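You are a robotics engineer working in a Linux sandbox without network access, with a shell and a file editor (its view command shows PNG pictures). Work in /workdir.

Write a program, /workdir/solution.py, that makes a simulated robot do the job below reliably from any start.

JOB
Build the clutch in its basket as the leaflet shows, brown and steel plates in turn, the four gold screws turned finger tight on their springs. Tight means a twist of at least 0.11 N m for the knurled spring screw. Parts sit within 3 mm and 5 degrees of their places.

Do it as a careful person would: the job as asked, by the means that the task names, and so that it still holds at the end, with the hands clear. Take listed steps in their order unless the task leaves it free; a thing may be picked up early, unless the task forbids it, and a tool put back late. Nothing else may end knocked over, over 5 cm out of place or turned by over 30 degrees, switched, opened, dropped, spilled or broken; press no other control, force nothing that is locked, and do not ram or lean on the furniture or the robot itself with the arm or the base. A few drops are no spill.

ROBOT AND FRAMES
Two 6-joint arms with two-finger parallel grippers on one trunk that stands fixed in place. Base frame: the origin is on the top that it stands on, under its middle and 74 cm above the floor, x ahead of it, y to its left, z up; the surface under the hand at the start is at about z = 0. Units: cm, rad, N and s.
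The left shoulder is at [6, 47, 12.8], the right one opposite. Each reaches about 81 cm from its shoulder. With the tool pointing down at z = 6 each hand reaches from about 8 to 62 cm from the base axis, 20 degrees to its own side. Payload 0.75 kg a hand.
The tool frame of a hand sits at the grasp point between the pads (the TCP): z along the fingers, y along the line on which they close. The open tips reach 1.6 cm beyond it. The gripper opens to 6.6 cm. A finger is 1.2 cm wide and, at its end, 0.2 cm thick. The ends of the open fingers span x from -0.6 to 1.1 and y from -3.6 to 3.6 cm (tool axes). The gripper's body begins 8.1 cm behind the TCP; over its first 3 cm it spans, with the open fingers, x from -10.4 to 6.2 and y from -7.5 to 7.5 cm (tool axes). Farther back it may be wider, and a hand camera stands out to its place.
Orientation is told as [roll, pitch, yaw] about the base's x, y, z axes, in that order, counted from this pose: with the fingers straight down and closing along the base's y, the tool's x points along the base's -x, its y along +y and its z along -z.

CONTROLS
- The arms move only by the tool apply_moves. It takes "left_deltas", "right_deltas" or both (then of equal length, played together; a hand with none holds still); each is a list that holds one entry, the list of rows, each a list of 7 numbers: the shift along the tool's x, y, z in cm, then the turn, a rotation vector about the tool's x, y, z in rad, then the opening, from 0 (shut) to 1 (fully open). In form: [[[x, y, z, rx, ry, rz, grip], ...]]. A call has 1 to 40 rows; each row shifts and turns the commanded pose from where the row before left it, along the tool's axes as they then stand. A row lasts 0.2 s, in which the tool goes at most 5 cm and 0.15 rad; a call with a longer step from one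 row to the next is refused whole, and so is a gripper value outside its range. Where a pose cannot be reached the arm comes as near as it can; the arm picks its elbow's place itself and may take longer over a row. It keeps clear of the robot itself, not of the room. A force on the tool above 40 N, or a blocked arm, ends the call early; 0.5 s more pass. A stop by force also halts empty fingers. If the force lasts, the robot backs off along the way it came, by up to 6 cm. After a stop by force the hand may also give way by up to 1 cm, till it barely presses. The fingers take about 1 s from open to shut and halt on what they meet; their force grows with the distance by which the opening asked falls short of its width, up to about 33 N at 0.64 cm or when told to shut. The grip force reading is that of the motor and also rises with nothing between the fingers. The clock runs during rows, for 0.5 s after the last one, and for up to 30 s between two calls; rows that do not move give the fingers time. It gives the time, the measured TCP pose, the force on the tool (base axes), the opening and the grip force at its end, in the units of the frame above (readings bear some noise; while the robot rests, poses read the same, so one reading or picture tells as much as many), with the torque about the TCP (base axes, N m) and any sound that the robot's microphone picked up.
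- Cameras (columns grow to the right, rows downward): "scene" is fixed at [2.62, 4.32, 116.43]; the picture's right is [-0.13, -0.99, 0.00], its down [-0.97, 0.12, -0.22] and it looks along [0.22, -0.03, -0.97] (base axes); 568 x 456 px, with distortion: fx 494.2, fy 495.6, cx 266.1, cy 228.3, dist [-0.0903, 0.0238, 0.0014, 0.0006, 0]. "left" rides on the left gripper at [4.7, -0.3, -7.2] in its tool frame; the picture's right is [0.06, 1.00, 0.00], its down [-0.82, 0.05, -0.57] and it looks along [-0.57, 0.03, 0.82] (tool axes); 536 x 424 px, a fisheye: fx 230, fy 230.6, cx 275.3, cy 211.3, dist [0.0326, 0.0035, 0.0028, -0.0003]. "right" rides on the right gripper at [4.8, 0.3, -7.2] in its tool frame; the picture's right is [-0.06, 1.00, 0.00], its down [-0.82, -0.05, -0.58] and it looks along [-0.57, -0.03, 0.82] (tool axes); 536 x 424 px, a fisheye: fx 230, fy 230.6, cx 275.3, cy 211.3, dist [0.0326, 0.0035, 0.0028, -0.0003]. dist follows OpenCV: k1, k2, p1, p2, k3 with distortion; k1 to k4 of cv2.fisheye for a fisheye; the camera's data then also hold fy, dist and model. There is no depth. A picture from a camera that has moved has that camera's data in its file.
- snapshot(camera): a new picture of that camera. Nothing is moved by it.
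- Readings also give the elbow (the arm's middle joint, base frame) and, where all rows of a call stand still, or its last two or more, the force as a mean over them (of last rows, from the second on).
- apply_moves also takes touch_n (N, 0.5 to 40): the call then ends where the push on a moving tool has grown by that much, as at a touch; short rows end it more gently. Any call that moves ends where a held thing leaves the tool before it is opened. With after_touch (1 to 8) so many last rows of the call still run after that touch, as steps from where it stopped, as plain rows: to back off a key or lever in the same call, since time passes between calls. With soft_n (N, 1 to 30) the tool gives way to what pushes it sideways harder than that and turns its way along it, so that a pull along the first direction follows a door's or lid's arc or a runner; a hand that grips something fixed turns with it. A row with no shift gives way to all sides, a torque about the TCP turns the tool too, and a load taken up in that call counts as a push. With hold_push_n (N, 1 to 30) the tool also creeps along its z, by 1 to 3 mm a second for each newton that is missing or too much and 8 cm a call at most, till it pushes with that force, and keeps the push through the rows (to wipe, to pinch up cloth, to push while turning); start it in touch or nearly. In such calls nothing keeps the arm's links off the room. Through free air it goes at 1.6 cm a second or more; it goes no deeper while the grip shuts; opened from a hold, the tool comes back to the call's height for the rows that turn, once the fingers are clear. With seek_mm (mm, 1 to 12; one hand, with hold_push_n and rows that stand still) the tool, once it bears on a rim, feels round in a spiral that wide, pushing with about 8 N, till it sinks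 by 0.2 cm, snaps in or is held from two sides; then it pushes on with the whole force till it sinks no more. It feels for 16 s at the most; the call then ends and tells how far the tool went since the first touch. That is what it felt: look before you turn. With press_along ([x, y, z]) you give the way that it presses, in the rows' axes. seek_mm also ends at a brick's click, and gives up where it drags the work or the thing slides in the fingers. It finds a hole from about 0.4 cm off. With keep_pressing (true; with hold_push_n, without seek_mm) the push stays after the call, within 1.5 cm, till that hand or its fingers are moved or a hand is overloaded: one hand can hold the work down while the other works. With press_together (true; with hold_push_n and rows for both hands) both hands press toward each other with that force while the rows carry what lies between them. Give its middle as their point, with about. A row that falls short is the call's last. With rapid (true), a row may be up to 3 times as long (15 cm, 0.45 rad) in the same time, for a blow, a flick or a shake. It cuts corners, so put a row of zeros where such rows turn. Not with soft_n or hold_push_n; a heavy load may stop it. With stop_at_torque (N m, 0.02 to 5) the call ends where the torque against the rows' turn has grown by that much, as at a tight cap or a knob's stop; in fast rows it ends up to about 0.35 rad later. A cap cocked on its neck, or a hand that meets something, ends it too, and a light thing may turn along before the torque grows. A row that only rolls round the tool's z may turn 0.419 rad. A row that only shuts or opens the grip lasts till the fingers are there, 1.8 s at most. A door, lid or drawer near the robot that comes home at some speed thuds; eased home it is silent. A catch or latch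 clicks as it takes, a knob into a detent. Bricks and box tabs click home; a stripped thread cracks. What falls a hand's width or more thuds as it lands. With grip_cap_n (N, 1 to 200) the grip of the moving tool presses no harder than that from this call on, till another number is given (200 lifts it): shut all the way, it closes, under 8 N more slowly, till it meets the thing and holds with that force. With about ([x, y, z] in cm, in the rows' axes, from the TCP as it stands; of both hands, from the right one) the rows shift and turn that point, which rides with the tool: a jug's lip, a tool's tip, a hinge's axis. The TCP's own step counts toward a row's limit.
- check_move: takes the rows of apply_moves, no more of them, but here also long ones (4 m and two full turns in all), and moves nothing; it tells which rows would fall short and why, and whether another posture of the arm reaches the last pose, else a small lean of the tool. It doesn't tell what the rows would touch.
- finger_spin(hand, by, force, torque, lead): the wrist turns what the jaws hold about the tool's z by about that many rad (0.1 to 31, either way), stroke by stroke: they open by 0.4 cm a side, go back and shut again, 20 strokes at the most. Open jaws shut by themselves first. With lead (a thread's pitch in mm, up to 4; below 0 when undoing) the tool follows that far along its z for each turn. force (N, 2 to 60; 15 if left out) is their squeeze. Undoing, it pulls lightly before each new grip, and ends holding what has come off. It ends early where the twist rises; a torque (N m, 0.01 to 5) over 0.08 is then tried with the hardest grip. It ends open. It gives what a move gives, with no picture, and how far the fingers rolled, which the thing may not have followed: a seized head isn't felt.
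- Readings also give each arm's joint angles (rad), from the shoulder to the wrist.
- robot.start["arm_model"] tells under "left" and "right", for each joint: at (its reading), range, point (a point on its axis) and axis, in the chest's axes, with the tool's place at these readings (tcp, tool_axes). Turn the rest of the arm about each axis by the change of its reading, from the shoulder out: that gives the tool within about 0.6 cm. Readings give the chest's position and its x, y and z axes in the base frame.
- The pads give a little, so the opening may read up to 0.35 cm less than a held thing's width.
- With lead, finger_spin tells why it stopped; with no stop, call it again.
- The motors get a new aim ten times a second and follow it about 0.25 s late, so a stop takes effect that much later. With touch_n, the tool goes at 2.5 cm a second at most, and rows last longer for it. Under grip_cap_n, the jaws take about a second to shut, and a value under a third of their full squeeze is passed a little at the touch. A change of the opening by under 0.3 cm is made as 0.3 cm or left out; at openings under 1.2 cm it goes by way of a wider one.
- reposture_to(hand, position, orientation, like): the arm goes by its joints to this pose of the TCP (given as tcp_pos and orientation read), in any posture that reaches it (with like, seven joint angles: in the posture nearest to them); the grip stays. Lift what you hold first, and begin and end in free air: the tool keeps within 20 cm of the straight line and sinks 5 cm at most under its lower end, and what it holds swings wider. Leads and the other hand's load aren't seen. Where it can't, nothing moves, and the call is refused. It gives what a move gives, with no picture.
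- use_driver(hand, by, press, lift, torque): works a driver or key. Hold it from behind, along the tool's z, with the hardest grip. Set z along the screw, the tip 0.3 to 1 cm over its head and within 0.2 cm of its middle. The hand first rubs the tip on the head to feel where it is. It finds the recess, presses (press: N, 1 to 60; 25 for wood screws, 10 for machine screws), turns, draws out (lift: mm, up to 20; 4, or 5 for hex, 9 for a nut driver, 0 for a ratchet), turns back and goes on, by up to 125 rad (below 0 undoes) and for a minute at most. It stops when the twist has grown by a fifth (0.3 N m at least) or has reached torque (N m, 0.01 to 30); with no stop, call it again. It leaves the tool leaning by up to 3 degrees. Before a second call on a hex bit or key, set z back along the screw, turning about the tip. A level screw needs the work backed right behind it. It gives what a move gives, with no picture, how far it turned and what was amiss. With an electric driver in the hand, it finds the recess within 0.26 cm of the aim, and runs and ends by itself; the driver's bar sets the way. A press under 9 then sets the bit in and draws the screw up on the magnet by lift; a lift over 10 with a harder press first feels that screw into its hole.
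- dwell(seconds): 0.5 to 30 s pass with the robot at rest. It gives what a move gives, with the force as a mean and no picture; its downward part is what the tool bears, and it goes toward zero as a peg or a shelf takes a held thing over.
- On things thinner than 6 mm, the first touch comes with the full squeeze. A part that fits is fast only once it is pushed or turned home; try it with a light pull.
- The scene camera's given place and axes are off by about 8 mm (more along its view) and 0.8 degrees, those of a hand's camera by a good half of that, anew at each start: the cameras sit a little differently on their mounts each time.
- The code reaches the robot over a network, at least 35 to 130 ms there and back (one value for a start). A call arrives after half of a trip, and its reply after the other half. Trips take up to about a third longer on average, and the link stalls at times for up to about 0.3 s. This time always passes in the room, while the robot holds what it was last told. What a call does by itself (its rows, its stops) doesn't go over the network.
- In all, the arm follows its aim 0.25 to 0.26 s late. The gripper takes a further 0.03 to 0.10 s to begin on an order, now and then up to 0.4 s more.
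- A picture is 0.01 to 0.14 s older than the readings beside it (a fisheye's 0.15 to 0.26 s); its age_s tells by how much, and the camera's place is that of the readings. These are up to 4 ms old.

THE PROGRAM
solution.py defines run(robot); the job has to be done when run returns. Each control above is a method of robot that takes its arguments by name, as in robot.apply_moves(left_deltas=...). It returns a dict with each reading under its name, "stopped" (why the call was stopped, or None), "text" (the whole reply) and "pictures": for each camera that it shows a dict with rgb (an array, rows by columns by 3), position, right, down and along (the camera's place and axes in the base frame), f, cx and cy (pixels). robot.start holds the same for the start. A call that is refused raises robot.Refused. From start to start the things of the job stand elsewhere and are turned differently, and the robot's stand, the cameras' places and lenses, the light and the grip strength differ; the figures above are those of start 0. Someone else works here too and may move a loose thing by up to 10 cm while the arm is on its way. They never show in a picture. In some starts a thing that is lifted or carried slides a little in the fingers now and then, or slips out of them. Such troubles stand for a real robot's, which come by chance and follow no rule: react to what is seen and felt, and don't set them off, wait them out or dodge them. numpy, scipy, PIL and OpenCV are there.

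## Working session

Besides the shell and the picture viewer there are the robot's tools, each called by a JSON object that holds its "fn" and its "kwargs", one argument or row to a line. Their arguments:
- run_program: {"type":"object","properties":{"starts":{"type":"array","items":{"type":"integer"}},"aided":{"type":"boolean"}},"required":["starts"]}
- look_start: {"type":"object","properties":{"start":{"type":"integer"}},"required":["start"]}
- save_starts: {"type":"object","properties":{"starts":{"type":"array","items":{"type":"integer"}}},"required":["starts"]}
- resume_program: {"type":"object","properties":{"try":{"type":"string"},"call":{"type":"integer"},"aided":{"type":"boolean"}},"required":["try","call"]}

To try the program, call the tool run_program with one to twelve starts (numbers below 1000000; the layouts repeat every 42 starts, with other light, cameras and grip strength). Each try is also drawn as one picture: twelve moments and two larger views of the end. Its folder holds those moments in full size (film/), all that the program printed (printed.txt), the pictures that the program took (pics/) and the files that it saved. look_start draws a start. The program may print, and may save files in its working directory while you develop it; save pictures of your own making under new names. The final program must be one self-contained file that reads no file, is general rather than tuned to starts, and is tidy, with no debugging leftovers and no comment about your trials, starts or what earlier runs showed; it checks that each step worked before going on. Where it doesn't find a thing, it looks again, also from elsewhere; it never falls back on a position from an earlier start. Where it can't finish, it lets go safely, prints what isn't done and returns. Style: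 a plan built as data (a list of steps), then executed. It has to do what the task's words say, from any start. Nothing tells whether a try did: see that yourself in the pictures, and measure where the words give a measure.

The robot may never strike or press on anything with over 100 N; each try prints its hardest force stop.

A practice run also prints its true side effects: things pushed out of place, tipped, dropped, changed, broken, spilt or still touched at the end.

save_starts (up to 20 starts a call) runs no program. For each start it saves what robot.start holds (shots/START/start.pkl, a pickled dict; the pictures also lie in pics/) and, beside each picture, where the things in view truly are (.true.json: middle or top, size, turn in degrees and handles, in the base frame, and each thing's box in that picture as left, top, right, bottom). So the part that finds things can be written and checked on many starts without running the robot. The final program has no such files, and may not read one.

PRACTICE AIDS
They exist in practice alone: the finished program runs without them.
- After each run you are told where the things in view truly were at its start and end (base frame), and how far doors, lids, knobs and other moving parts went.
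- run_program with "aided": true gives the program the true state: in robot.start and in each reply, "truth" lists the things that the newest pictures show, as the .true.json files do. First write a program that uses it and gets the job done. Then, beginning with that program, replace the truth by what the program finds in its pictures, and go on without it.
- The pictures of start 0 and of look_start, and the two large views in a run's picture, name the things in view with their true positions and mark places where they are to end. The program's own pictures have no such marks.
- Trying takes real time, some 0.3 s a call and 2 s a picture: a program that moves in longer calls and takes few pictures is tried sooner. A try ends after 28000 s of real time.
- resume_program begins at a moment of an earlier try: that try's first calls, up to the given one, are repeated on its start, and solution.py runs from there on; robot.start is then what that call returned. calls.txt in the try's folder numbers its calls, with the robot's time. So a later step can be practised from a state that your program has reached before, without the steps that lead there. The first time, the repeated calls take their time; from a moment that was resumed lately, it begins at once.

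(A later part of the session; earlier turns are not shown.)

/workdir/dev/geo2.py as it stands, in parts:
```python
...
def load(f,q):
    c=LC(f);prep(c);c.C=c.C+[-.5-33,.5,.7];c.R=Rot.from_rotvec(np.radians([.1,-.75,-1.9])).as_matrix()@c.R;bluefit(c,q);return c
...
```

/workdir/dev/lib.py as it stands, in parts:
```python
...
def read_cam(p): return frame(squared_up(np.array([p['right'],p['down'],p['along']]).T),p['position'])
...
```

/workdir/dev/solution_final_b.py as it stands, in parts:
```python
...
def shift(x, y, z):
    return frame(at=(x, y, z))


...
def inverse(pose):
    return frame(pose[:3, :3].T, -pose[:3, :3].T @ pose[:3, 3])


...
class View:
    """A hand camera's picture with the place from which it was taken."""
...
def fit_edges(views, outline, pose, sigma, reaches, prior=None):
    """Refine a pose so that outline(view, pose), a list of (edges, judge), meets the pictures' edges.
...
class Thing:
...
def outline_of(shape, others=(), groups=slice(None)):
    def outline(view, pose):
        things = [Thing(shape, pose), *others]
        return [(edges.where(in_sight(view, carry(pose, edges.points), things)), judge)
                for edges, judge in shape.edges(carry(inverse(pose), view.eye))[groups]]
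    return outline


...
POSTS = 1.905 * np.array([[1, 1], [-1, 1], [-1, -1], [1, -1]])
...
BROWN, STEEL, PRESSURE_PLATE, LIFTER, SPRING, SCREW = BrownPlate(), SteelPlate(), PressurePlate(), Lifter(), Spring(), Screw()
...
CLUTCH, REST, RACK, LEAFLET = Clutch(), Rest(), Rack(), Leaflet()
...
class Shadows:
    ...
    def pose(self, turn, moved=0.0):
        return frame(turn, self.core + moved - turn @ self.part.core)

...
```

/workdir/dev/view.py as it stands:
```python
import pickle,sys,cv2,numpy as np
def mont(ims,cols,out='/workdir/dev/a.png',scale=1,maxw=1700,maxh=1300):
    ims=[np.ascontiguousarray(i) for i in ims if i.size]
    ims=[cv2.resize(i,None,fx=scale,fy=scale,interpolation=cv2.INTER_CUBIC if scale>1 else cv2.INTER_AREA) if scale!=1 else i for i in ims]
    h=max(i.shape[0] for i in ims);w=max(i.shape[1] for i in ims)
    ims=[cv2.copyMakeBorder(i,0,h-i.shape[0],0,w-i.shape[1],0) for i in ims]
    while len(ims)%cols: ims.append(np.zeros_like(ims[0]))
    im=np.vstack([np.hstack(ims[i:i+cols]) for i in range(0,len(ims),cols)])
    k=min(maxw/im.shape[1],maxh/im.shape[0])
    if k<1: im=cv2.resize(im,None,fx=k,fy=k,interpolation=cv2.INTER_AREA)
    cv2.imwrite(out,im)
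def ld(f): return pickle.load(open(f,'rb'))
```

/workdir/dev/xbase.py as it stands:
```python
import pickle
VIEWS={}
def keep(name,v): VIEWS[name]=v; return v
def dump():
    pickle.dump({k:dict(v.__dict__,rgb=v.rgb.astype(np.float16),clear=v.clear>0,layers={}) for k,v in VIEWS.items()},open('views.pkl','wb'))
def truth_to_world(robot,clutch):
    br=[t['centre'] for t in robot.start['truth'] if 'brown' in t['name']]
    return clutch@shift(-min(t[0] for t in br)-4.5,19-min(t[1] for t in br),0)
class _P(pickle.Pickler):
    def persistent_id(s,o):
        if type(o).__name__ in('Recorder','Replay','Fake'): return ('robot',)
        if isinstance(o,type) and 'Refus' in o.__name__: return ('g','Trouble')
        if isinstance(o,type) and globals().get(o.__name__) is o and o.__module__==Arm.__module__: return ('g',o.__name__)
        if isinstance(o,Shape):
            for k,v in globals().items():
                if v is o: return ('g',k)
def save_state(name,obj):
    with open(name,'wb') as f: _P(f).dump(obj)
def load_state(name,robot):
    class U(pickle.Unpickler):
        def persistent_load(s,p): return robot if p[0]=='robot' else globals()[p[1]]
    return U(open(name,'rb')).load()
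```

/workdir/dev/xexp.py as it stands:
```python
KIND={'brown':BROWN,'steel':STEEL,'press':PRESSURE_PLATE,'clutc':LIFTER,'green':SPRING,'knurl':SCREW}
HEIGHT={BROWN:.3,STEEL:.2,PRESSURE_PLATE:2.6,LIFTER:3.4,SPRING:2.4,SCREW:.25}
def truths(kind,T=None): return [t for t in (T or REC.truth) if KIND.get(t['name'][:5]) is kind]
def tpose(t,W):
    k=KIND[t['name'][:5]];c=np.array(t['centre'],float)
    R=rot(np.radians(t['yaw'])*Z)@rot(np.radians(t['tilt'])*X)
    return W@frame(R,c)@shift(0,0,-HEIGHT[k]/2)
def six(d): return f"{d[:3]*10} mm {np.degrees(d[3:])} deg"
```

{"fn": "run_program", "kwargs": {
  "starts": [36500,36801,37096,37391,37690,37991],
  "aided": false
}}

```text
start 36500: the program ran to its end; ended at 2189 s after 1300 calls; force stops 0; side effects: none; picture: runs/053_start36500/film.png
truly, at the start (base frame, cm): brown friction plate middle [28.5, 19.0, 1.5], turned -90.0 degrees; steel clutch plate middle [27.0, -17.8, 1.4], turned -90.0 degrees; brown friction plate middle [28.5, 35.0, 1.5], turned -90.0 degrees; steel clutch plate middle [24.9, -36.4, 1.3], turned -93.0 degrees; brown friction plate middle [44.5, 19.0, 1.5], turned -90.0 degrees; clutch lifter middle [42.7, 7.6, 1.7], turned 70.0 degrees; pressure plate middle [45.0, 39.0, 1.3], turned -20.0 degrees; green clutch spring middle [52.2, 7.7, 1.2], turned 67.0 degrees; green clutch spring middle [41.9, -11.0, 1.2], turned -168.0 degrees; green clutch spring middle [38.3, -22.7, 1.2], turned -57.0 degrees; green clutch spring middle [52.1, -6.2, 1.2], turned -30.0 degrees; knurled spring screw middle [35.5, -19.0, 1.2], turned -135.0 degrees; knurled spring screw middle [50.5, 0.2, 1.2], turned 17.0 degrees; knurled spring screw middle [27.6, -26.8, 1.0], turned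 84.0 degrees; knurled spring screw middle [48.7, -6.7, 1.2], turned -1.0 degrees; leaflet middle [65.6, -4.1, 13.3], turned -92.0 degrees
truly, at the end (base frame, cm): brown friction plate middle [33.0, 0.0, 4.8], turned -180.0 degrees; brown friction plate middle [33.0, 0.0, 5.8], turned 179.0 degrees; brown friction plate middle [33.0, 0.1, 5.3], turned -180.0 degrees; clutch lifter middle [33.0, 0.0, 6.3], turned 72.0 degrees; pressure plate middle [33.0, 0.0, 7.2], turned -90.0 degrees; green clutch spring middle [31.0, -1.8, 8.0], turned -12.0 degrees; green clutch spring middle [34.9, 1.9, 8.0], turned -151.0 degrees; green clutch spring middle [34.9, -1.9, 8.0], turned 3.0 degrees; green clutch spring middle [31.1, 1.9, 8.0], turned -17.0 degrees; knurled spring screw middle [31.1, -1.9, 9.4], turned -39.0 degrees; knurled spring screw middle [31.1, 1.9, 9.4], turned 41.0 degrees; knurled spring screw middle [34.9, -1.9, 9.4], turned 52.0 degrees; knurled spring screw middle [34.9, 1.9, 9.4], turned -19.0 degrees

start 36801: the program ran to its end; ended at 2174 s after 1182 calls; force stops 0; side effects: none; picture: runs/053_start36801/film.png
truly, at the start (base frame, cm): brown friction plate middle [28.5, 19.0, 1.5], turned -90.0 degrees; steel clutch plate middle [25.0, -20.5, 1.3], turned -93.0 degrees; brown friction plate middle [28.5, 35.0, 1.5], turned -90.0 degrees; steel clutch plate middle [26.6, -38.1, 1.1], turned -88.0 degrees; brown friction plate middle [44.5, 19.0, 1.5], turned -90.0 degrees; clutch lifter middle [38.8, -27.5, 1.7], turned -122.0 degrees; pressure plate middle [43.7, 46.1, 1.3], turned -94.0 degrees; green clutch spring middle [38.0, -36.1, 1.2], turned 2.0 degrees; green clutch spring middle [51.2,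 -5.1, 1.2], turned 22.0 degrees; green clutch spring middle [68.7, -30.0, 1.2], turned -37.0 degrees; green clutch spring middle [39.2, -19.9, 1.2], turned 149.0 degrees; knurled spring screw middle [43.0, -28.3, 1.2], turned 140.0 degrees; knurled spring screw middle [54.1, -14.0, 1.2], turned -57.0 degrees; knurled spring screw middle [40.6, -42.7, 1.2], turned -141.0 degrees; knurled spring screw middle [46.8, -10.3, 1.2], turned -30.0 degrees; leaflet middle [66.8, 3.1, 13.3], turned -87.0 degrees
truly, at the end (base frame, cm): brown friction plate middle [33.0, 0.0, 4.8], turned 180.0 degrees; brown friction plate middle [33.0, 0.0, 5.8], turned -180.0 degrees; brown friction plate middle [33.0, 0.0, 5.3], turned -180.0 degrees; clutch lifter middle [33.0, 0.0, 6.3], turned -105.0 degrees; pressure plate middle [33.0, 0.1, 7.2], turned 180.0 degrees; green clutch spring middle [31.1, -1.9, 8.0], turned 46.0 degrees; green clutch spring middle [34.9, 1.8, 8.0], turned 33.0 degrees; green clutch spring middle [34.9, -1.9, 8.0], turned 35.0 degrees; green clutch spring middle [31.1, 2.0, 8.0], turned -152.0 degrees; knurled spring screw middle [31.1, -1.9, 9.4], turned 86.0 degrees; knurled spring screw middle [31.1, 1.9, 9.4], turned -125.0 degrees; knurled spring screw middle [34.9, -1.9, 9.4], turned 84.0 degrees; knurled spring screw middle [34.9, 1.9, 9.4], turned -30.0 degrees
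first brown plate: the left arm was stopped: stopped in row 22 (left hand): the held thing left the tool; the commanded pose is now the measured one
first brown plate: the brown plate is not in its place

start 37096: the program ran to its end; ended at 2091 s after 1196 calls; force stops 0; side effects: none; picture: runs/053_start37096/film.png
truly, at the start (base frame, cm): brown friction plate middle [23.5, 24.0, 1.5], turned -90.0 degrees; steel clutch plate middle [29.2, -10.6, 1.0], turned -90.0 degrees; brown friction plate middle [23.5, 40.0, 1.5], turned -90.0 degrees; steel clutch plate middle [14.8, -31.9, 0.3], turned -61.0 degrees; brown friction plate middle [39.5, 24.0, 1.5], turned -90.0 degrees; clutch lifter middle [40.7, -1.2, 1.7], turned -5.0 degrees; pressure plate middle [43.1, 45.0, 1.3], turned 142.0 degrees; green clutch spring middle [45.6, 4.3, 1.2], turned -155.0 degrees; green clutch spring middle [46.5, -1.5, 1.2], turned -153.0 degrees; green clutch spring middle [48.3, -26.2, 1.2], turned 104.0 degrees; green clutch spring middle [12.1, 0.1, 1.2], turned 160.0 degrees; knurled spring screw middle [44.6, -10.2, 1.4], turned 167.0 degrees; knurled spring screw middle [47.5, -39.7, 1.2], turned -106.0 degrees; knurled spring screw middle [6.5, -31.5, 1.2], turned 146.0 degrees; knurled spring screw middle [47.3, -30.8, 1.2], turned 161.0 degrees; leaflet middle [62.9, -2.8, 13.3], turned -90.0 degrees
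truly, at the end (base frame, cm): brown friction plate middle [28.0, 5.0, 4.8], turned 180.0 degrees; brown friction plate middle [28.0, 5.0, 5.8], turned 179.0 degrees; brown friction plate middle [28.0, 5.0, 5.3], turned -180.0 degrees; clutch lifter middle [28.0, 5.0, 6.3], turned 11.0 degrees; pressure plate middle [28.0, 5.0, 7.2], turned 90.0 degrees; green clutch spring middle [26.0, 6.9, 8.0], turned -171.0 degrees; green clutch spring middle [26.0, 3.1, 8.0], turned -137.0 degrees; green clutch spring middle [29.9, 3.1, 8.0], turned -166.0 degrees; green clutch spring middle [29.9, 6.9, 8.0], turned -170.0 degrees; knurled spring screw middle [29.9, 6.9, 9.4], turned -151.0 degrees; knurled spring screw middle [26.1, 3.1, 9.4], turned 38.0 degrees; knurled spring screw middle [29.9, 3.1, 9.4], turned 82.0 degrees; knurled spring screw middle [26.1, 6.9, 9.4], turned 56.0 degrees
screw 3: the screw is not where it was
screw 4: the screw is not where it was

start 37391: the program ran to its end; ended at 2447 s after 1387 calls; force stops 0; side effects: none; picture: runs/053_start37391/film.png
truly, at the start (base frame, cm): brown friction plate middle [28.5, 19.0, 1.5], turned -90.0 degrees; steel clutch plate middle [20.9, -16.0, 0.8], turned -114.0 degrees; brown friction plate middle [28.5, 35.0, 1.5], turned -90.0 degrees; steel clutch plate middle [27.1, -34.6, 1.4], turned -90.0 degrees; brown friction plate middle [44.5, 19.0, 1.5], turned -90.0 degrees; clutch lifter middle [46.1, -5.0, 1.7], turned -33.0 degrees; pressure plate middle [42.9, 37.6, 1.3], turned -3.0 degrees; green clutch spring middle [42.4, -26.0, 1.2], turned -75.0 degrees; green clutch spring middle [52.9, -14.8, 1.2], turned 9.0 degrees; green clutch spring middle [40.5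, -32.2, 1.2], turned 127.0 degrees; green clutch spring middle [37.2, -37.1, 1.2], turned 96.0 degrees; knurled spring screw middle [27.3, -42.2, 1.2], turned 25.0 degrees; knurled spring screw middle [26.0, -18.5, 2.4], turned 61.0 degrees; knurled spring screw middle [19.5, -24.2, 1.0], turned -54.0 degrees; knurled spring screw middle [45.3, -12.4, 1.2], turned 57.0 degrees; leaflet middle [66.6, 3.2, 13.3], turned -89.0 degrees
truly, at the end (base frame, cm): brown friction plate middle [32.9, 0.0, 4.8], turned -180.0 degrees; brown friction plate middle [33.0, 0.0, 5.8], turned -180.0 degrees; brown friction plate middle [33.1, 0.0, 5.3], turned -180.0 degrees; clutch lifter middle [33.0, 0.0, 6.3], turned -35.0 degrees; pressure plate middle [32.9, 0.0, 7.2], turned -90.0 degrees; green clutch spring middle [31.1, 1.8, 8.0], turned 1.0 degrees; green clutch spring middle [34.9, 1.9, 8.0], turned 40.0 degrees; green clutch spring middle [31.1, -1.9, 8.0], turned 158.0 degrees; green clutch spring middle [34.9, -2.0, 8.0], turned 167.0 degrees; knurled spring screw middle [34.9, -1.9, 9.4], turned -90.0 degrees; knurled spring screw middle [31.1, -1.9, 9.4], turned 52.0 degrees; knurled spring screw middle [31.1, 1.9, 9.4], turned 84.0 degrees; knurled spring screw middle [34.9, 1.9, 9.4], turned -138.0 degrees
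lifter: the lifter is not where it was
tightening screw 2: the screw's head slid out of the fingers

start 37690: the program ran to its end; ended at 2199 s after 1275 calls; force stops 0; side effects: none; picture: runs/053_start37690/film.png
truly, at the start (base frame, cm): brown friction plate middle [23.5, 24.0, 1.5], turned -90.0 degrees; steel clutch plate middle [26.6, -15.3, 1.4], turned -91.0 degrees; brown friction plate middle [23.5, 40.0, 1.5], turned -90.0 degrees; steel clutch plate middle [23.5, -30.0, 1.4], turned -90.0 degrees; brown friction plate middle [39.5, 24.0, 1.5], turned -90.0 degrees; clutch lifter middle [43.8, 7.8, 1.7], turned -118.0 degrees; pressure plate middle [46.2, 38.2, 1.3], turned 85.0 degrees; green clutch spring middle [44.8, -0.4, 1.2], turned -84.0 degrees; green clutch spring middle [31.6, -38.4, 1.2], turned 169.0 degrees; green clutch spring middle [9.2, -26.2, 1.2], turned 43.0 degrees; green clutch spring middle [48.8, -33.4, 1.2], turned 65.0 degrees; knurled spring screw middle [27.2, 17.0, 0.9], turned -51.0 degrees; knurled spring screw middle [32.6, -27.6, 1.2], turned 50.0 degrees; knurled spring screw middle [22.2, -20.0, 1.5], turned 0.0 degrees; knurled spring screw middle [23.0, -31.3, 1.2], turned 91.0 degrees; leaflet middle [62.9, 4.9, 13.3], turned -89.0 degrees
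truly, at the end (base frame, cm): brown friction plate middle [28.0, 5.0, 5.8], turned 180.0 degrees; brown friction plate middle [28.0, 5.0, 5.3], turned -90.0 degrees; clutch lifter middle [28.0, 5.0, 6.3], turned -121.0 degrees; pressure plate middle [27.9, 5.0, 7.2], turned 0.0 degrees; green clutch spring middle [29.9, 7.0, 8.0], turned -53.0 degrees; green clutch spring middle [26.1, 3.2, 8.0], turned -145.0 degrees; green clutch spring middle [26.0, 7.0, 8.0], turned -48.0 degrees; green clutch spring middle [29.9, 3.0, 8.0], turned 161.0 degrees; knurled spring screw middle [29.9, 6.9, 9.4], turned -167.0 degrees; knurled spring screw middle [26.1, 3.1, 9.4], turned -35.0 degrees; knurled spring screw middle [26.1, 6.9, 9.4], turned -49.0 degrees; knurled spring screw middle [29.9, 3.1, 9.4], turned 24.0 degrees
second brown plate: the left arm was stopped: stopped in row 17 (left hand): the held thing left the tool; the commanded pose is now the measured one
second brown plate: the brown plate is not in its place

start 37991: the program ran to its end; ended at 2171 s after 1243 calls; force stops 0; side effects: none; picture: runs/053_start37991/film.png
truly, at the start (base frame, cm): brown friction plate middle [23.5, 29.0, 1.5], turned -90.0 degrees; steel clutch plate middle [23.6, -10.6, 1.4], turned -91.0 degrees; brown friction plate middle [23.5, 45.0, 1.5], turned -90.0 degrees; steel clutch plate middle [25.5, -24.8, 1.4], turned -91.0 degrees; brown friction plate middle [39.5, 29.0, 1.5], turned -90.0 degrees; clutch lifter middle [32.9, -2.2, 1.7], turned 18.0 degrees; pressure plate middle [47.1, 48.0, 1.3], turned -87.0 degrees; green clutch spring middle [13.9, -23.2, 1.2], turned 43.0 degrees; green clutch spring middle [43.3, 4.0,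 1.2], turned 71.0 degrees; green clutch spring middle [33.0, -14.7, 1.2], turned 146.0 degrees; green clutch spring middle [34.3, -25.5, 1.2], turned 44.0 degrees; knurled spring screw middle [23.0, -26.9, 1.2], turned 35.0 degrees; knurled spring screw middle [36.4, 11.5, 2.1], turned -167.0 degrees; knurled spring screw middle [27.8, -31.0, 1.2], turned 108.0 degrees; knurled spring screw middle [42.3, -34.1, 1.2], turned -134.0 degrees; leaflet middle [57.9, 15.4, 13.3], turned -88.0 degrees
truly, at the end (base frame, cm): brown friction plate middle [28.0, 10.0, 4.8], turned 180.0 degrees; steel clutch plate middle [28.0, 10.0, 5.0], turned -90.0 degrees; brown friction plate middle [27.9, 10.0, 5.8], turned 180.0 degrees; brown friction plate middle [28.0, 10.1, 5.3], turned 180.0 degrees; clutch lifter middle [28.0, 10.0, 6.3], turned 33.0 degrees; pressure plate middle [28.0, 10.0, 7.2], turned 89.0 degrees; green clutch spring middle [29.9, 8.1, 8.0], turned -108.0 degrees; green clutch spring middle [29.9, 11.9, 8.0], turned 11.0 degrees; green clutch spring middle [26.1, 8.2, 8.0], turned 23.0 degrees; knurled spring screw middle [29.9, 11.9, 9.4], turned -68.0 degrees; knurled spring screw middle [26.1, 8.1, 9.4], turned -114.0 degrees; knurled spring screw middle [29.9, 8.1, 9.4], turned 52.0 degrees
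pressure plate: the pressure plate is not where it was
```

View /workdir/runs/053_start37991/film.png

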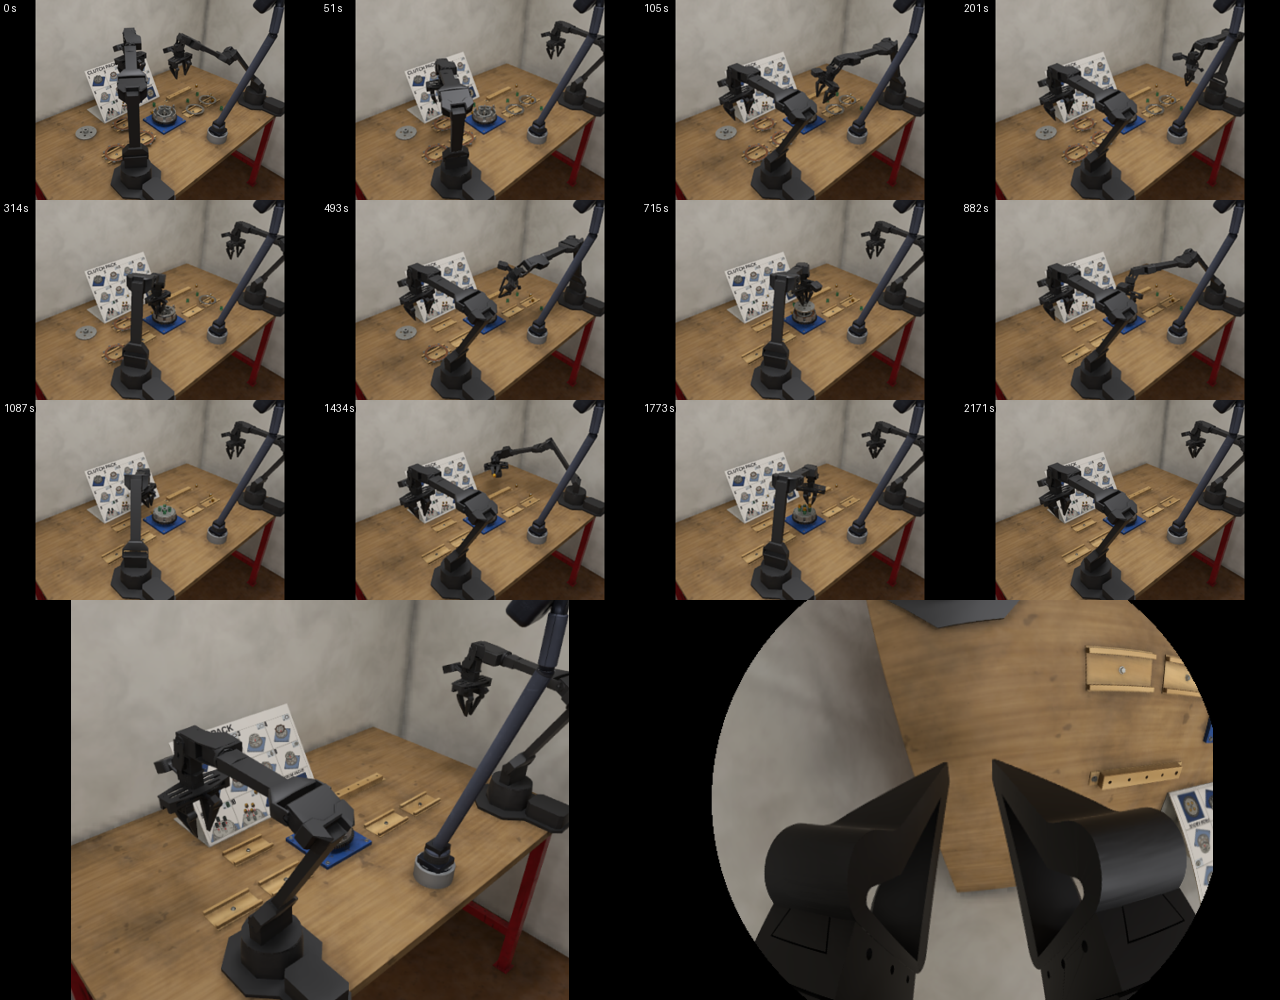

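```bash
cd /workdir; ls runs/053_start37991/film; ls runs/053_start37991/pics/*.png | tail -8; cat runs/053_start37991/printed.txt
```

```text
00_0s.png
01_51s.png
02_105s.png
03_201s.png
04_314s.png
05_493s.png
06_715s.png
07_882s.png
08_1087s.png
09_1434s.png
10_1773s.png
11_2171s.png
runs/053_start37991/pics/926_left.png
runs/053_start37991/pics/933_left.png
runs/053_start37991/pics/937_left.png
runs/053_start37991/pics/941_left.png
runs/053_start37991/pics/948_left.png
runs/053_start37991/pics/953_left.png
runs/053_start37991/pics/959_left.png
runs/053_start37991/pics/962_left.png
pressure plate: the pressure plate is not where it was
```

```bash
cd /workdir; ls runs/053_start37991/pics/*.png | sort -t/ -k4 -n | tail -5; cat > dev/lastpics.py <<'E'
import sys,glob,os,cv2,numpy as np
from view import mont
ims=[]
for d in sorted(glob.glob(f'/workdir/runs/{sys.argv[1]}*')):
    F=sorted((f for f in glob.glob(d+'/pics/*.png') if 'scene' not in f),key=lambda f:int(os.path.basename(f).split('_')[0]))
    for f in F[-int(sys.argv[2]):]:
        im=cv2.imread(f)[30:260,130:420][::-1,::-1];im=cv2.resize((255*(im/255.)**.75).astype(np.uint8),None,fx=1.9,fy=1.9,interpolation=cv2.INTER_CUBIC)
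        cv2.putText(im,os.path.basename(d)[4:]+' '+os.path.basename(f)[:-4],(5,20),0,.6,(0,255,255),2);ims.append(im)
mont(ims,3)
E
cd dev; python lastpics.py 053 1; cp a.png b.png; python lastpics.py 053_start37991 6
```

```text
runs/053_start37991/pics/1221_left.png
runs/053_start37991/pics/1226_left.png
runs/053_start37991/pics/1230_left.png
runs/053_start37991/pics/1236_left.png
runs/053_start37991/pics/1239_left.png
```

View /workdir/dev/a.png

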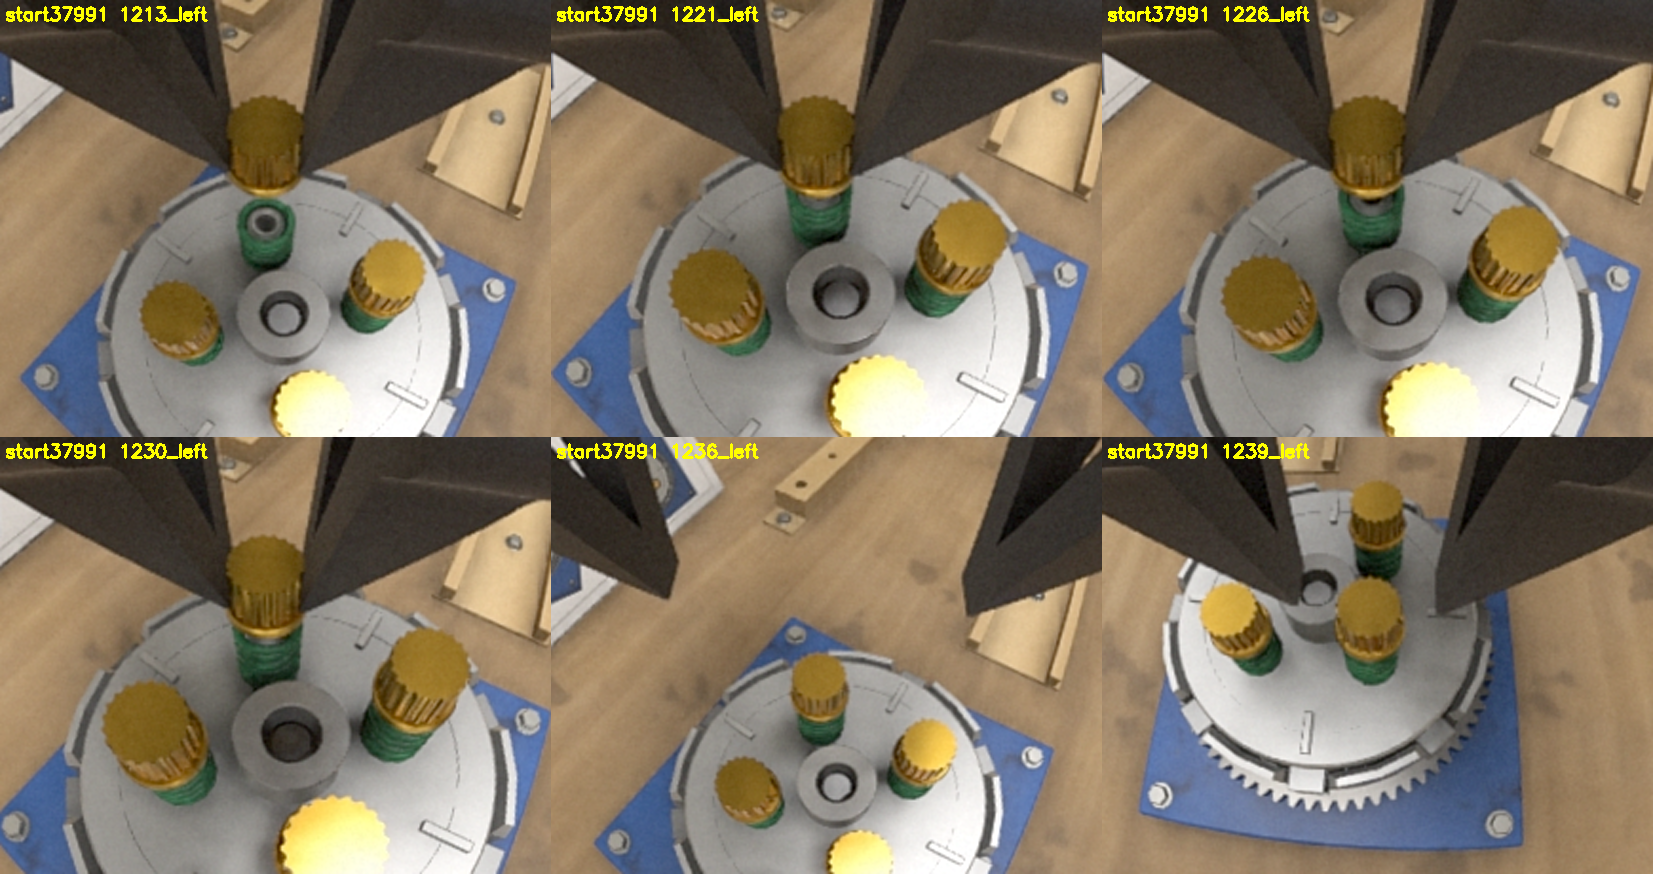

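View /workdir/dev/b.png

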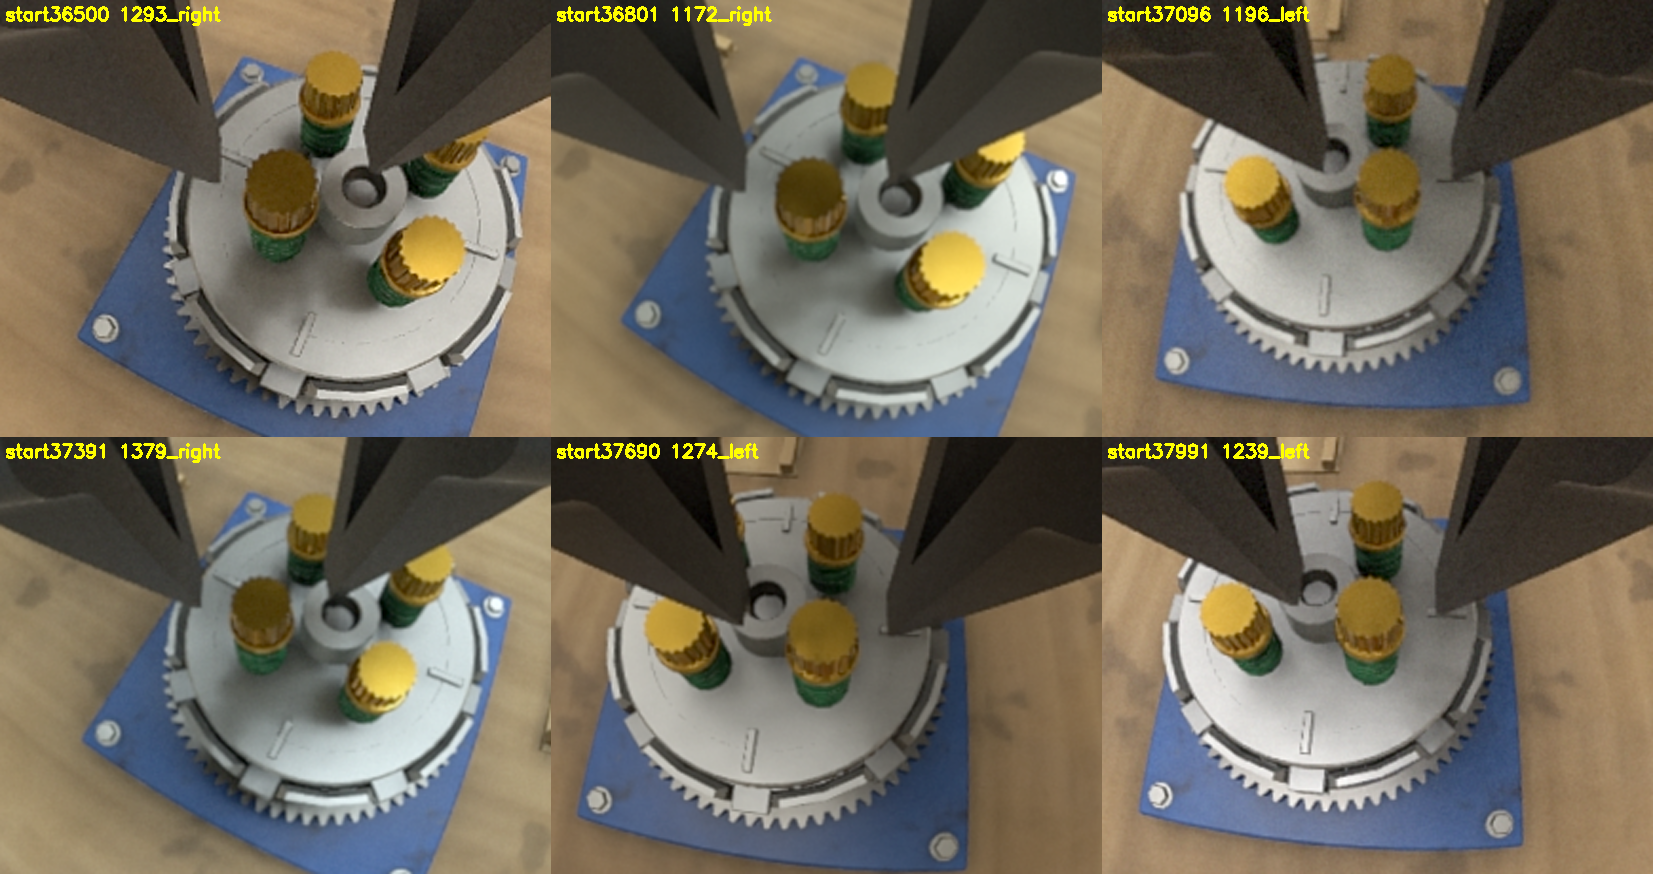

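```bash
cd /workdir/dev; cat > heights.py <<'E'
from lib import *
import os
def heights(d,n):
    F=sorted((f for f in glob.glob(d+'/pics/*.png') if 'scene' not in f),key=lambda f:int(os.path.basename(f).split('_')[0]))
    for f in F[-n:]:
        p=json.load(open(f[:-4]+'.json'));p['rgb']=cv2.imread(f)[:,:,::-1].copy()
        v=View(p,read_cam(p));v.clear=v.field=np.ones(v.rgb.shape[:2],np.float32);v.tool=v.pose;v.opening=0
        c=np.array(eval(sys.argv[3]))
        best=None
        for dx,dy,dz in product((-1.5,0,1.5),(-1.5,0,1.5),(-1,0,1)):
            g=shift(c[0]+dx,c[1]+dy,dz)
            g=fit_edges([v],outline_of(CLUTCH,groups=slice(1)),g,[3,3,2,.08,.08,.15],(24,14,8,4,3)).pose
            pp=Thing(PRESSURE_PLATE,g@shift(0,0,5.95))
            fit=fit_edges([v],outline_of(CLUTCH,[pp]),g,[.3]*3+[.02]*3,(4,3,2,1.5))
            if best is None or fit.support>best.support: best=fit
        out=[]
        for post in POSTS:
            fs=[fit_edges([v],outline_of(SCREW),best.pose@shift(*post,z),[.03,.03,.3,.005,.005,.01],(3,2,1.5)) for z in np.arange(9.1,10.1,.2)]
            b=max(fs,key=lambda x:x.support);out.append('%.2f(%.2f)'%((inverse(best.pose)@b.pose)[2,3],b.support))
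        print(os.path.basename(f),'clutch %.2f'%best.support,out)
heights(glob.glob(f'/workdir/runs/{sys.argv[1]}*')[0],int(sys.argv[2]))
E
python heights.py 053_start37991 7 "(28,10)"
```

```text
1211_left.png clutch 0.05 ['9.10(0.00)', '9.10(0.00)', '9.10(0.00)', '9.10(0.00)']
1213_left.png clutch 0.62 ['9.42(0.81)', '9.66(0.84)', '9.42(0.94)', '9.06(0.37)']
1221_left.png clutch 0.53 ['9.48(0.76)', '9.62(0.81)', '9.48(0.82)', '9.15(0.37)']
1226_left.png clutch 0.56 ['9.52(0.79)', '9.58(0.71)', '9.49(0.92)', '9.44(0.37)']
1230_left.png clutch 0.55 ['9.34(0.79)', '9.43(0.68)', '9.35(0.67)', '9.92(0.58)']
1236_left.png clutch 0.65 ['9.33(0.81)', '9.38(0.87)', '9.38(0.97)', '9.90(0.71)']
1239_left.png clutch 0.50 ['9.60(0.32)', '9.81(0.24)', '9.55(0.40)', '9.67(0.32)']
```

{"fn": "run_program", "kwargs": {
  "starts": [38290,38589,38884,39181,39478,39775],
  "aided": false
}}

```text
start 38290: the program ran to its end; ended at 1958 s after 1088 calls; force stops 0; side effects: none; picture: runs/054_start38290/film.png
truly, at the start (base frame, cm): brown friction plate middle [28.5, 24.0, 1.5], turned -90.0 degrees; steel clutch plate middle [30.5, -14.4, 1.4], turned -90.0 degrees; brown friction plate middle [28.5, 40.0, 1.5], turned -90.0 degrees; steel clutch plate middle [28.4, -29.0, 1.4], turned -89.0 degrees; brown friction plate middle [44.5, 24.0, 1.5], turned -90.0 degrees; clutch lifter middle [8.8, -8.3, 1.7], turned 29.0 degrees; pressure plate middle [48.4, 44.2, 1.3], turned -143.0 degrees; green clutch spring middle [43.1, -22.0, 1.2], turned 6.0 degrees; green clutch spring middle [35.3, -39.1, 1.2], turned 143.0 degrees; green clutch spring middle [38.7, -30.7, 1.2], turned -109.0 degrees; green clutch spring middle [43.1, -4.0, 1.2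], turned 19.0 degrees; knurled spring screw middle [48.8, 5.0, 1.2], turned 140.0 degrees; knurled spring screw middle [20.8, -33.9, 1.0], turned -7.0 degrees; knurled spring screw middle [36.3, -18.2, 1.2], turned 74.0 degrees; knurled spring screw middle [48.4, -39.9, 1.2], turned -75.0 degrees; leaflet middle [63.9, 0.9, 13.3], turned -89.0 degrees
truly, at the end (base frame, cm): brown friction plate middle [33.0, 5.0, 4.8], turned 180.0 degrees; brown friction plate middle [33.0, 5.1, 5.8], turned -180.0 degrees; steel clutch plate middle [33.0, 5.0, 5.5], turned -90.0 degrees; brown friction plate middle [33.0, 5.0, 5.3], turned 179.0 degrees; clutch lifter middle [33.0, 5.3, 6.5], turned 55.0 degrees; pressure plate middle [48.4, 44.2, 1.3], turned -143.0 degrees; green clutch spring middle [43.1, -22.0, 1.2], turned 6.0 degrees; green clutch spring middle [35.3, -39.1, 1.2], turned 143.0 degrees; green clutch spring middle [38.7, -30.7, 1.2], turned -109.0 degrees; green clutch spring middle [43.1, -4.0, 1.2], turned 19.0 degrees; knurled spring screw middle [48.8, 5.0, 1.2], turned 140.0 degrees; knurled spring screw middle [20.8, -33.9, 1.0], turned -7.0 degrees; knurled spring screw middle [36.3, -18.2, 1.2], turned 74.0 degrees; knurled spring screw middle [48.4, -39.9, 1.2], turned -75.0 degrees
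lifter: the lifter does not go in
lifter: the lifter is not in its place
lifter: the lifter is not where it was
lifter: the lifter is not where it was
lifter: the lifter is not where it was
lifter: the lifter is not where it was
lifter: the lifter is not where it was
lifter: the lifter is not where it was
lifter: the lifter is not where it was
lifter: the lifter is not where it was
lifter: the lifter is not where it was
lifter: the lifter is not where it was
lifter: the lifter is not where it was
Stopped: gave up on lifter. Not done: lifter, pressure plate, spring 1, spring 2, spring 3, spring 4, screw 1, tightening screw 1, screw 2, tightening screw 2, screw 3, tightening screw 3, screw 4, tightening screw 4.

start 38589: the program ran to its end; ended at 2261 s after 1290 calls; force stops 0; side effects: none; picture: runs/054_start38589/film.png
truly, at the start (base frame, cm): brown friction plate middle [28.5, 14.0, 1.5], turned -90.0 degrees; steel clutch plate middle [28.6, -22.6, 1.4], turned -106.0 degrees; brown friction plate middle [28.5, 30.0, 1.5], turned -90.0 degrees; steel clutch plate middle [25.0, -40.1, 1.3], turned -90.0 degrees; brown friction plate middle [44.5, 14.0, 1.5], turned -90.0 degrees; clutch lifter middle [37.0, -42.9, 1.7], turned 79.0 degrees; pressure plate middle [49.2, 38.0, 1.3], turned -130.0 degrees; green clutch spring middle [49.2, -16.8, 1.2], turned -15.0 degrees; green clutch spring middle [44.9, -10.2, 1.2], turned -118.0 degrees; green clutch spring middle [15.6, -37.2, 1.2], turned -84.0 degrees; green clutch spring middle [39.5, -20.7, 1.2], turned 25.0 degrees; knurled spring screw middle [57.1, -36.8, 1.2], turned -25.0 degrees; knurled spring screw middle [40.7, -8.4, 2.1], turned 94.0 degrees; knurled spring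 screw middle [53.7, -27.0, 1.2], turned -38.0 degrees; knurled spring screw middle [54.9, -42.1, 1.2], turned 76.0 degrees; leaflet middle [64.2, 0.7, 13.3], turned -86.0 degrees
truly, at the end (base frame, cm): brown friction plate middle [33.0, -5.0, 4.8], turned -90.0 degrees; brown friction plate middle [33.0, -5.0, 5.8], turned -89.0 degrees; brown friction plate middle [33.0, -5.1, 5.3], turned -90.0 degrees; clutch lifter middle [33.0, -5.0, 6.3], turned 124.0 degrees; pressure plate middle [33.0, -5.0, 7.2], turned 179.0 degrees; green clutch spring middle [31.1, -6.8, 8.0], turned 4.0 degrees; green clutch spring middle [34.9, -3.0, 8.0], turned -95.0 degrees; green clutch spring middle [34.9, -6.9, 8.0], turned -9.0 degrees; green clutch spring middle [31.1, -3.1, 8.0], turned 97.0 degrees; knurled spring screw middle [31.1, -6.9, 9.4], turned -90.0 degrees; knurled spring screw middle [34.9, -3.1, 9.4], turned 100.0 degrees; knurled spring screw middle [31.1, -3.1, 9.4], turned -58.0 degrees; knurled spring screw middle [34.9, -6.9, 9.4], turned 168.0 degrees

start 38884: the program ran to its end; ended at 2101 s after 1231 calls; force stops 0; side effects: none; picture: runs/054_start38884/film.png
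truly, at the start (base frame, cm): brown friction plate middle [23.5, 24.0, 1.5], turned -90.0 degrees; steel clutch plate middle [21.4, -15.1, 1.4], turned -91.0 degrees; brown friction plate middle [23.5, 40.0, 1.5], turned -90.0 degrees; steel clutch plate middle [24.0, -30.1, 1.4], turned -89.0 degrees; brown friction plate middle [39.5, 24.0, 1.5], turned -90.0 degrees; clutch lifter middle [41.5, 5.2, 1.7], turned 127.0 degrees; pressure plate middle [47.1, 40.4, 1.3], turned -162.0 degrees; green clutch spring middle [33.6, -8.3, 1.2], turned 3.0 degrees; green clutch spring middle [40.8, -6.2, 1.2], turned 148.0 degrees; green clutch spring middle [54.1, -28.7, 1.2], turned 100.0 degrees; green clutch spring middle [35.5, -16.1, 1.2], turned 113.0 degrees; knurled spring screw middle [50.4, 5.3, 1.2], turned -18.0 degrees; knurled spring screw middle [37.6, -39.1, 1.2], turned -33.0 degrees; knurled spring screw middle [32.8, -27.0, 1.2], turned 140.0 degrees; knurled spring screw middle [35.8, -19.8, 1.2], turned 174.0 degrees; leaflet middle [62.8, 3.4, 13.3], turned -91.0 degrees
truly, at the end (base frame, cm): brown friction plate middle [28.0, 5.0, 4.8], turned -180.0 degrees; brown friction plate middle [28.0, 5.0, 5.8], turned 180.0 degrees; brown friction plate middle [28.0, 5.0, 5.3], turned -180.0 degrees; clutch lifter middle [28.0, 5.0, 6.3], turned 143.0 degrees; pressure plate middle [28.0, 5.0, 7.2], turned 90.0 degrees; green clutch spring middle [29.9, 6.9, 8.0], turned 16.0 degrees; green clutch spring middle [26.0, 7.0, 8.0], turned -153.0 degrees; green clutch spring middle [29.9, 3.1, 8.0], turned -173.0 degrees; green clutch spring middle [26.1, 3.1, 8.0], turned 141.0 degrees; knurled spring screw middle [29.9, 6.9, 9.4], turned 68.0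 degrees; knurled spring screw middle [29.9, 3.1, 9.4], turned -34.0 degrees; knurled spring screw middle [26.1, 3.1, 9.4], turned 150.0 degrees; knurled spring screw middle [26.1, 6.9, 9.4], turned 118.0 degrees
screw 2: the left arm was stopped: stopped in row 5 (left hand): the held thing left the tool; the commanded pose is now the measured one

start 39181: the program ran to its end; ended at 2287 s after 1287 calls; force stops 0; side effects: none; picture: runs/054_start39181/film.png
truly, at the start (base frame, cm): brown friction plate middle [23.5, 14.0, 1.5], turned -90.0 degrees; steel clutch plate middle [23.2, -24.9, 1.4], turned -92.0 degrees; brown friction plate middle [23.5, 30.0, 1.5], turned -90.0 degrees; steel clutch plate middle [23.5, -40.0, 1.4], turned -90.0 degrees; brown friction plate middle [39.5, 14.0, 1.5], turned -90.0 degrees; clutch lifter middle [37.3, -20.1, 1.7], turned -4.0 degrees; pressure plate middle [49.4, 29.0, 1.3], turned -30.0 degrees; green clutch spring middle [41.3, -4.8, 1.2], turned -120.0 degrees; green clutch spring middle [13.9, -8.2, 1.2], turned -141.0 degrees; green clutch spring middle [55.8, -39.6, 1.2], turned -64.0 degrees; green clutch spring middle [40.4, -12.5, 1.2], turned -34.0 degrees; knurled spring screw middle [33.0, 4.9, 1.2], turned -159.0 degrees; knurled spring screw middle [34.0, -45.6, 1.2], turned -8.0 degrees; knurled spring screw middle [32.3, -16.8, 1.2], turned 37.0 degrees; knurled spring screw middle [15.8, -26.0, 0.9], turned -174.0 degrees; leaflet middle [60.6, -3.7, 13.3], turned -87.0 degrees
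truly, at the end (base frame, cm): brown friction plate middle [28.0, -5.0, 4.8], turned -90.0 degrees; brown friction plate middle [28.0, -5.0, 5.8], turned 180.0 degrees; brown friction plate middle [28.0, -5.0, 5.3], turned -90.0 degrees; pressure plate middle [28.0, -5.0, 7.2], turned -90.0 degrees; green clutch spring middle [29.9, -3.1, 8.0], turned -101.0 degrees; green clutch spring middle [26.1, -3.1, 8.0], turned -112.0 degrees; green clutch spring middle [29.9, -7.0, 8.0], turned 26.0 degrees; green clutch spring middle [26.1, -6.9, 8.0], turned -21.0 degrees; knurled spring screw middle [29.9, -6.9, 9.4], turned 23.0 degrees; knurled spring screw middle [26.1, -6.9, 9.4], turned -82.0 degrees; knurled spring screw middle [29.9, -3.1, 9.4], turned -162.0 degrees; knurled spring screw middle [26.1, -3.1, 9.4], turned -176.0 degrees
screw 1: the fingers missed the screw
screw 3: the fingers missed the screw

start 39478: the program ran to its end; ended at 2123 s after 1250 calls; force stops 0; side effects: none; picture: runs/054_start39478/film.png
truly, at the start (base frame, cm): brown friction plate middle [28.5, 19.0, 1.5], turned -90.0 degrees; steel clutch plate middle [28.5, -18.6, 1.4], turned -92.0 degrees; brown friction plate middle [28.5, 35.0, 1.5], turned -90.0 degrees; steel clutch plate middle [23.0, -35.0, 1.0], turned -90.0 degrees; brown friction plate middle [44.5, 19.0, 1.5], turned -90.0 degrees; clutch lifter middle [20.6, -5.1, 1.7], turned -158.0 degrees; pressure plate middle [45.7, 40.0, 1.3], turned 13.0 degrees; green clutch spring middle [41.2, -31.4, 1.2], turned 95.0 degrees; green clutch spring middle [41.3, -45.6, 1.2], turned 73.0 degrees; green clutch spring middle [52.2, -34.6, 1.2], turned -44.0 degrees; green clutch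 spring middle [12.2, -13.1, 1.2], turned -79.0 degrees; knurled spring screw middle [42.6, 0.7, 1.2], turned 156.0 degrees; knurled spring screw middle [17.5, -30.9, 1.2], turned 35.0 degrees; knurled spring screw middle [53.8, -38.7, 1.2], turned 147.0 degrees; knurled spring screw middle [25.0, -26.1, 0.9], turned 88.0 degrees; leaflet middle [65.6, 3.0, 13.3], turned -87.0 degrees
truly, at the end (base frame, cm): brown friction plate middle [33.0, 0.0, 4.8], turned -180.0 degrees; brown friction plate middle [33.0, 0.1, 5.8], turned 180.0 degrees; brown friction plate middle [33.0, 0.0, 5.3], turned 180.0 degrees; clutch lifter middle [33.0, 0.0, 6.3], turned -126.0 degrees; pressure plate middle [33.0, 0.1, 7.2], turned -90.0 degrees; green clutch spring middle [31.1, 1.9, 8.0], turned 168.0 degrees; green clutch spring middle [34.9, -1.8, 8.0], turned 180.0 degrees; green clutch spring middle [31.1, -1.8, 8.0], turned 3.0 degrees; green clutch spring middle [34.8, 1.9, 8.0], turned -126.0 degrees; knurled spring screw middle [34.9, 1.9, 9.4], turned -166.0 degrees; knurled spring screw middle [31.1, -1.9, 9.4], turned -40.0 degrees; knurled spring screw middle [34.9, -1.9, 9.4], turned 59.0 degrees; knurled spring screw middle [31.1, 1.9, 9.4], turned -160.0 degrees

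start 39775: the program ran to its end; ended at 2385 s after 1423 calls; force stops 0; side effects: none; picture: runs/054_start39775/film.png
truly, at the start (base frame, cm): brown friction plate middle [23.5, 24.0, 1.5], turned -90.0 degrees; steel clutch plate middle [23.4, -14.1, 1.4], turned -87.0 degrees; brown friction plate middle [23.5, 40.0, 1.5], turned -90.0 degrees; steel clutch plate middle [23.5, -30.0, 1.4], turned -90.0 degrees; brown friction plate middle [39.5, 24.0, 1.5], turned -90.0 degrees; clutch lifter middle [36.3, -25.8, 1.7], turned -169.0 degrees; pressure plate middle [39.6, 45.2, 1.3], turned -52.0 degrees; green clutch spring middle [43.8, 8.1, 1.2], turned -82.0 degrees; green clutch spring middle [12.6, -4.7, 1.2], turned -68.0 degrees; green clutch spring middle [52.5, -39.7, 1.2], turned 156.0 degrees; green clutch spring middle [32.5, -9.6, 1.2], turned -99.0 degrees; knurled spring screw middle [26.5, -28.7, 2.3], turned -156.0 degrees; knurled spring screw middle [16.1, -27.2, 1.2], turned -14.0 degrees; knurled spring screw middle [15.1, -7.5, 1.0], turned 64.0 degrees; knurled spring screw middle [16.2, -36.0, 1.2], turned -117.0 degrees; leaflet middle [62.5, 3.7, 13.3], turned -91.0 degrees
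truly, at the end (base frame, cm): brown friction plate middle [28.0, 5.0, 4.8], turned 180.0 degrees; brown friction plate middle [28.0, 4.9, 5.8], turned -135.0 degrees; brown friction plate middle [28.0, 5.0, 5.3], turned 180.0 degrees; clutch lifter middle [28.0, 5.0, 6.3], turned -149.0 degrees; pressure plate middle [28.0, 5.0, 7.2], turned -90.0 degrees; green clutch spring middle [26.0, 6.9, 8.0], turned -83.0 degrees; green clutch spring middle [26.1, 3.1, 8.0], turned -92.0 degrees; green clutch spring middle [29.9, 3.1, 8.0], turned -115.0 degrees; green clutch spring middle [29.9, 6.9, 8.0], turned -87.0 degrees; knurled spring screw middle [26.1, 3.1, 9.4], turned 56.0 degrees; knurled spring screw middle [26.1, 6.9, 9.4], turned 60.0 degrees; knurled spring screw middle [29.9, 6.9, 9.4], turned 62.0 degrees; knurled spring screw middle [29.9, 3.1, 9.4], turned 38.0 degrees
third brown plate: the left arm was stopped: stopped in row 6 (left hand): the held thing left the tool; the commanded pose is now the measured one
```

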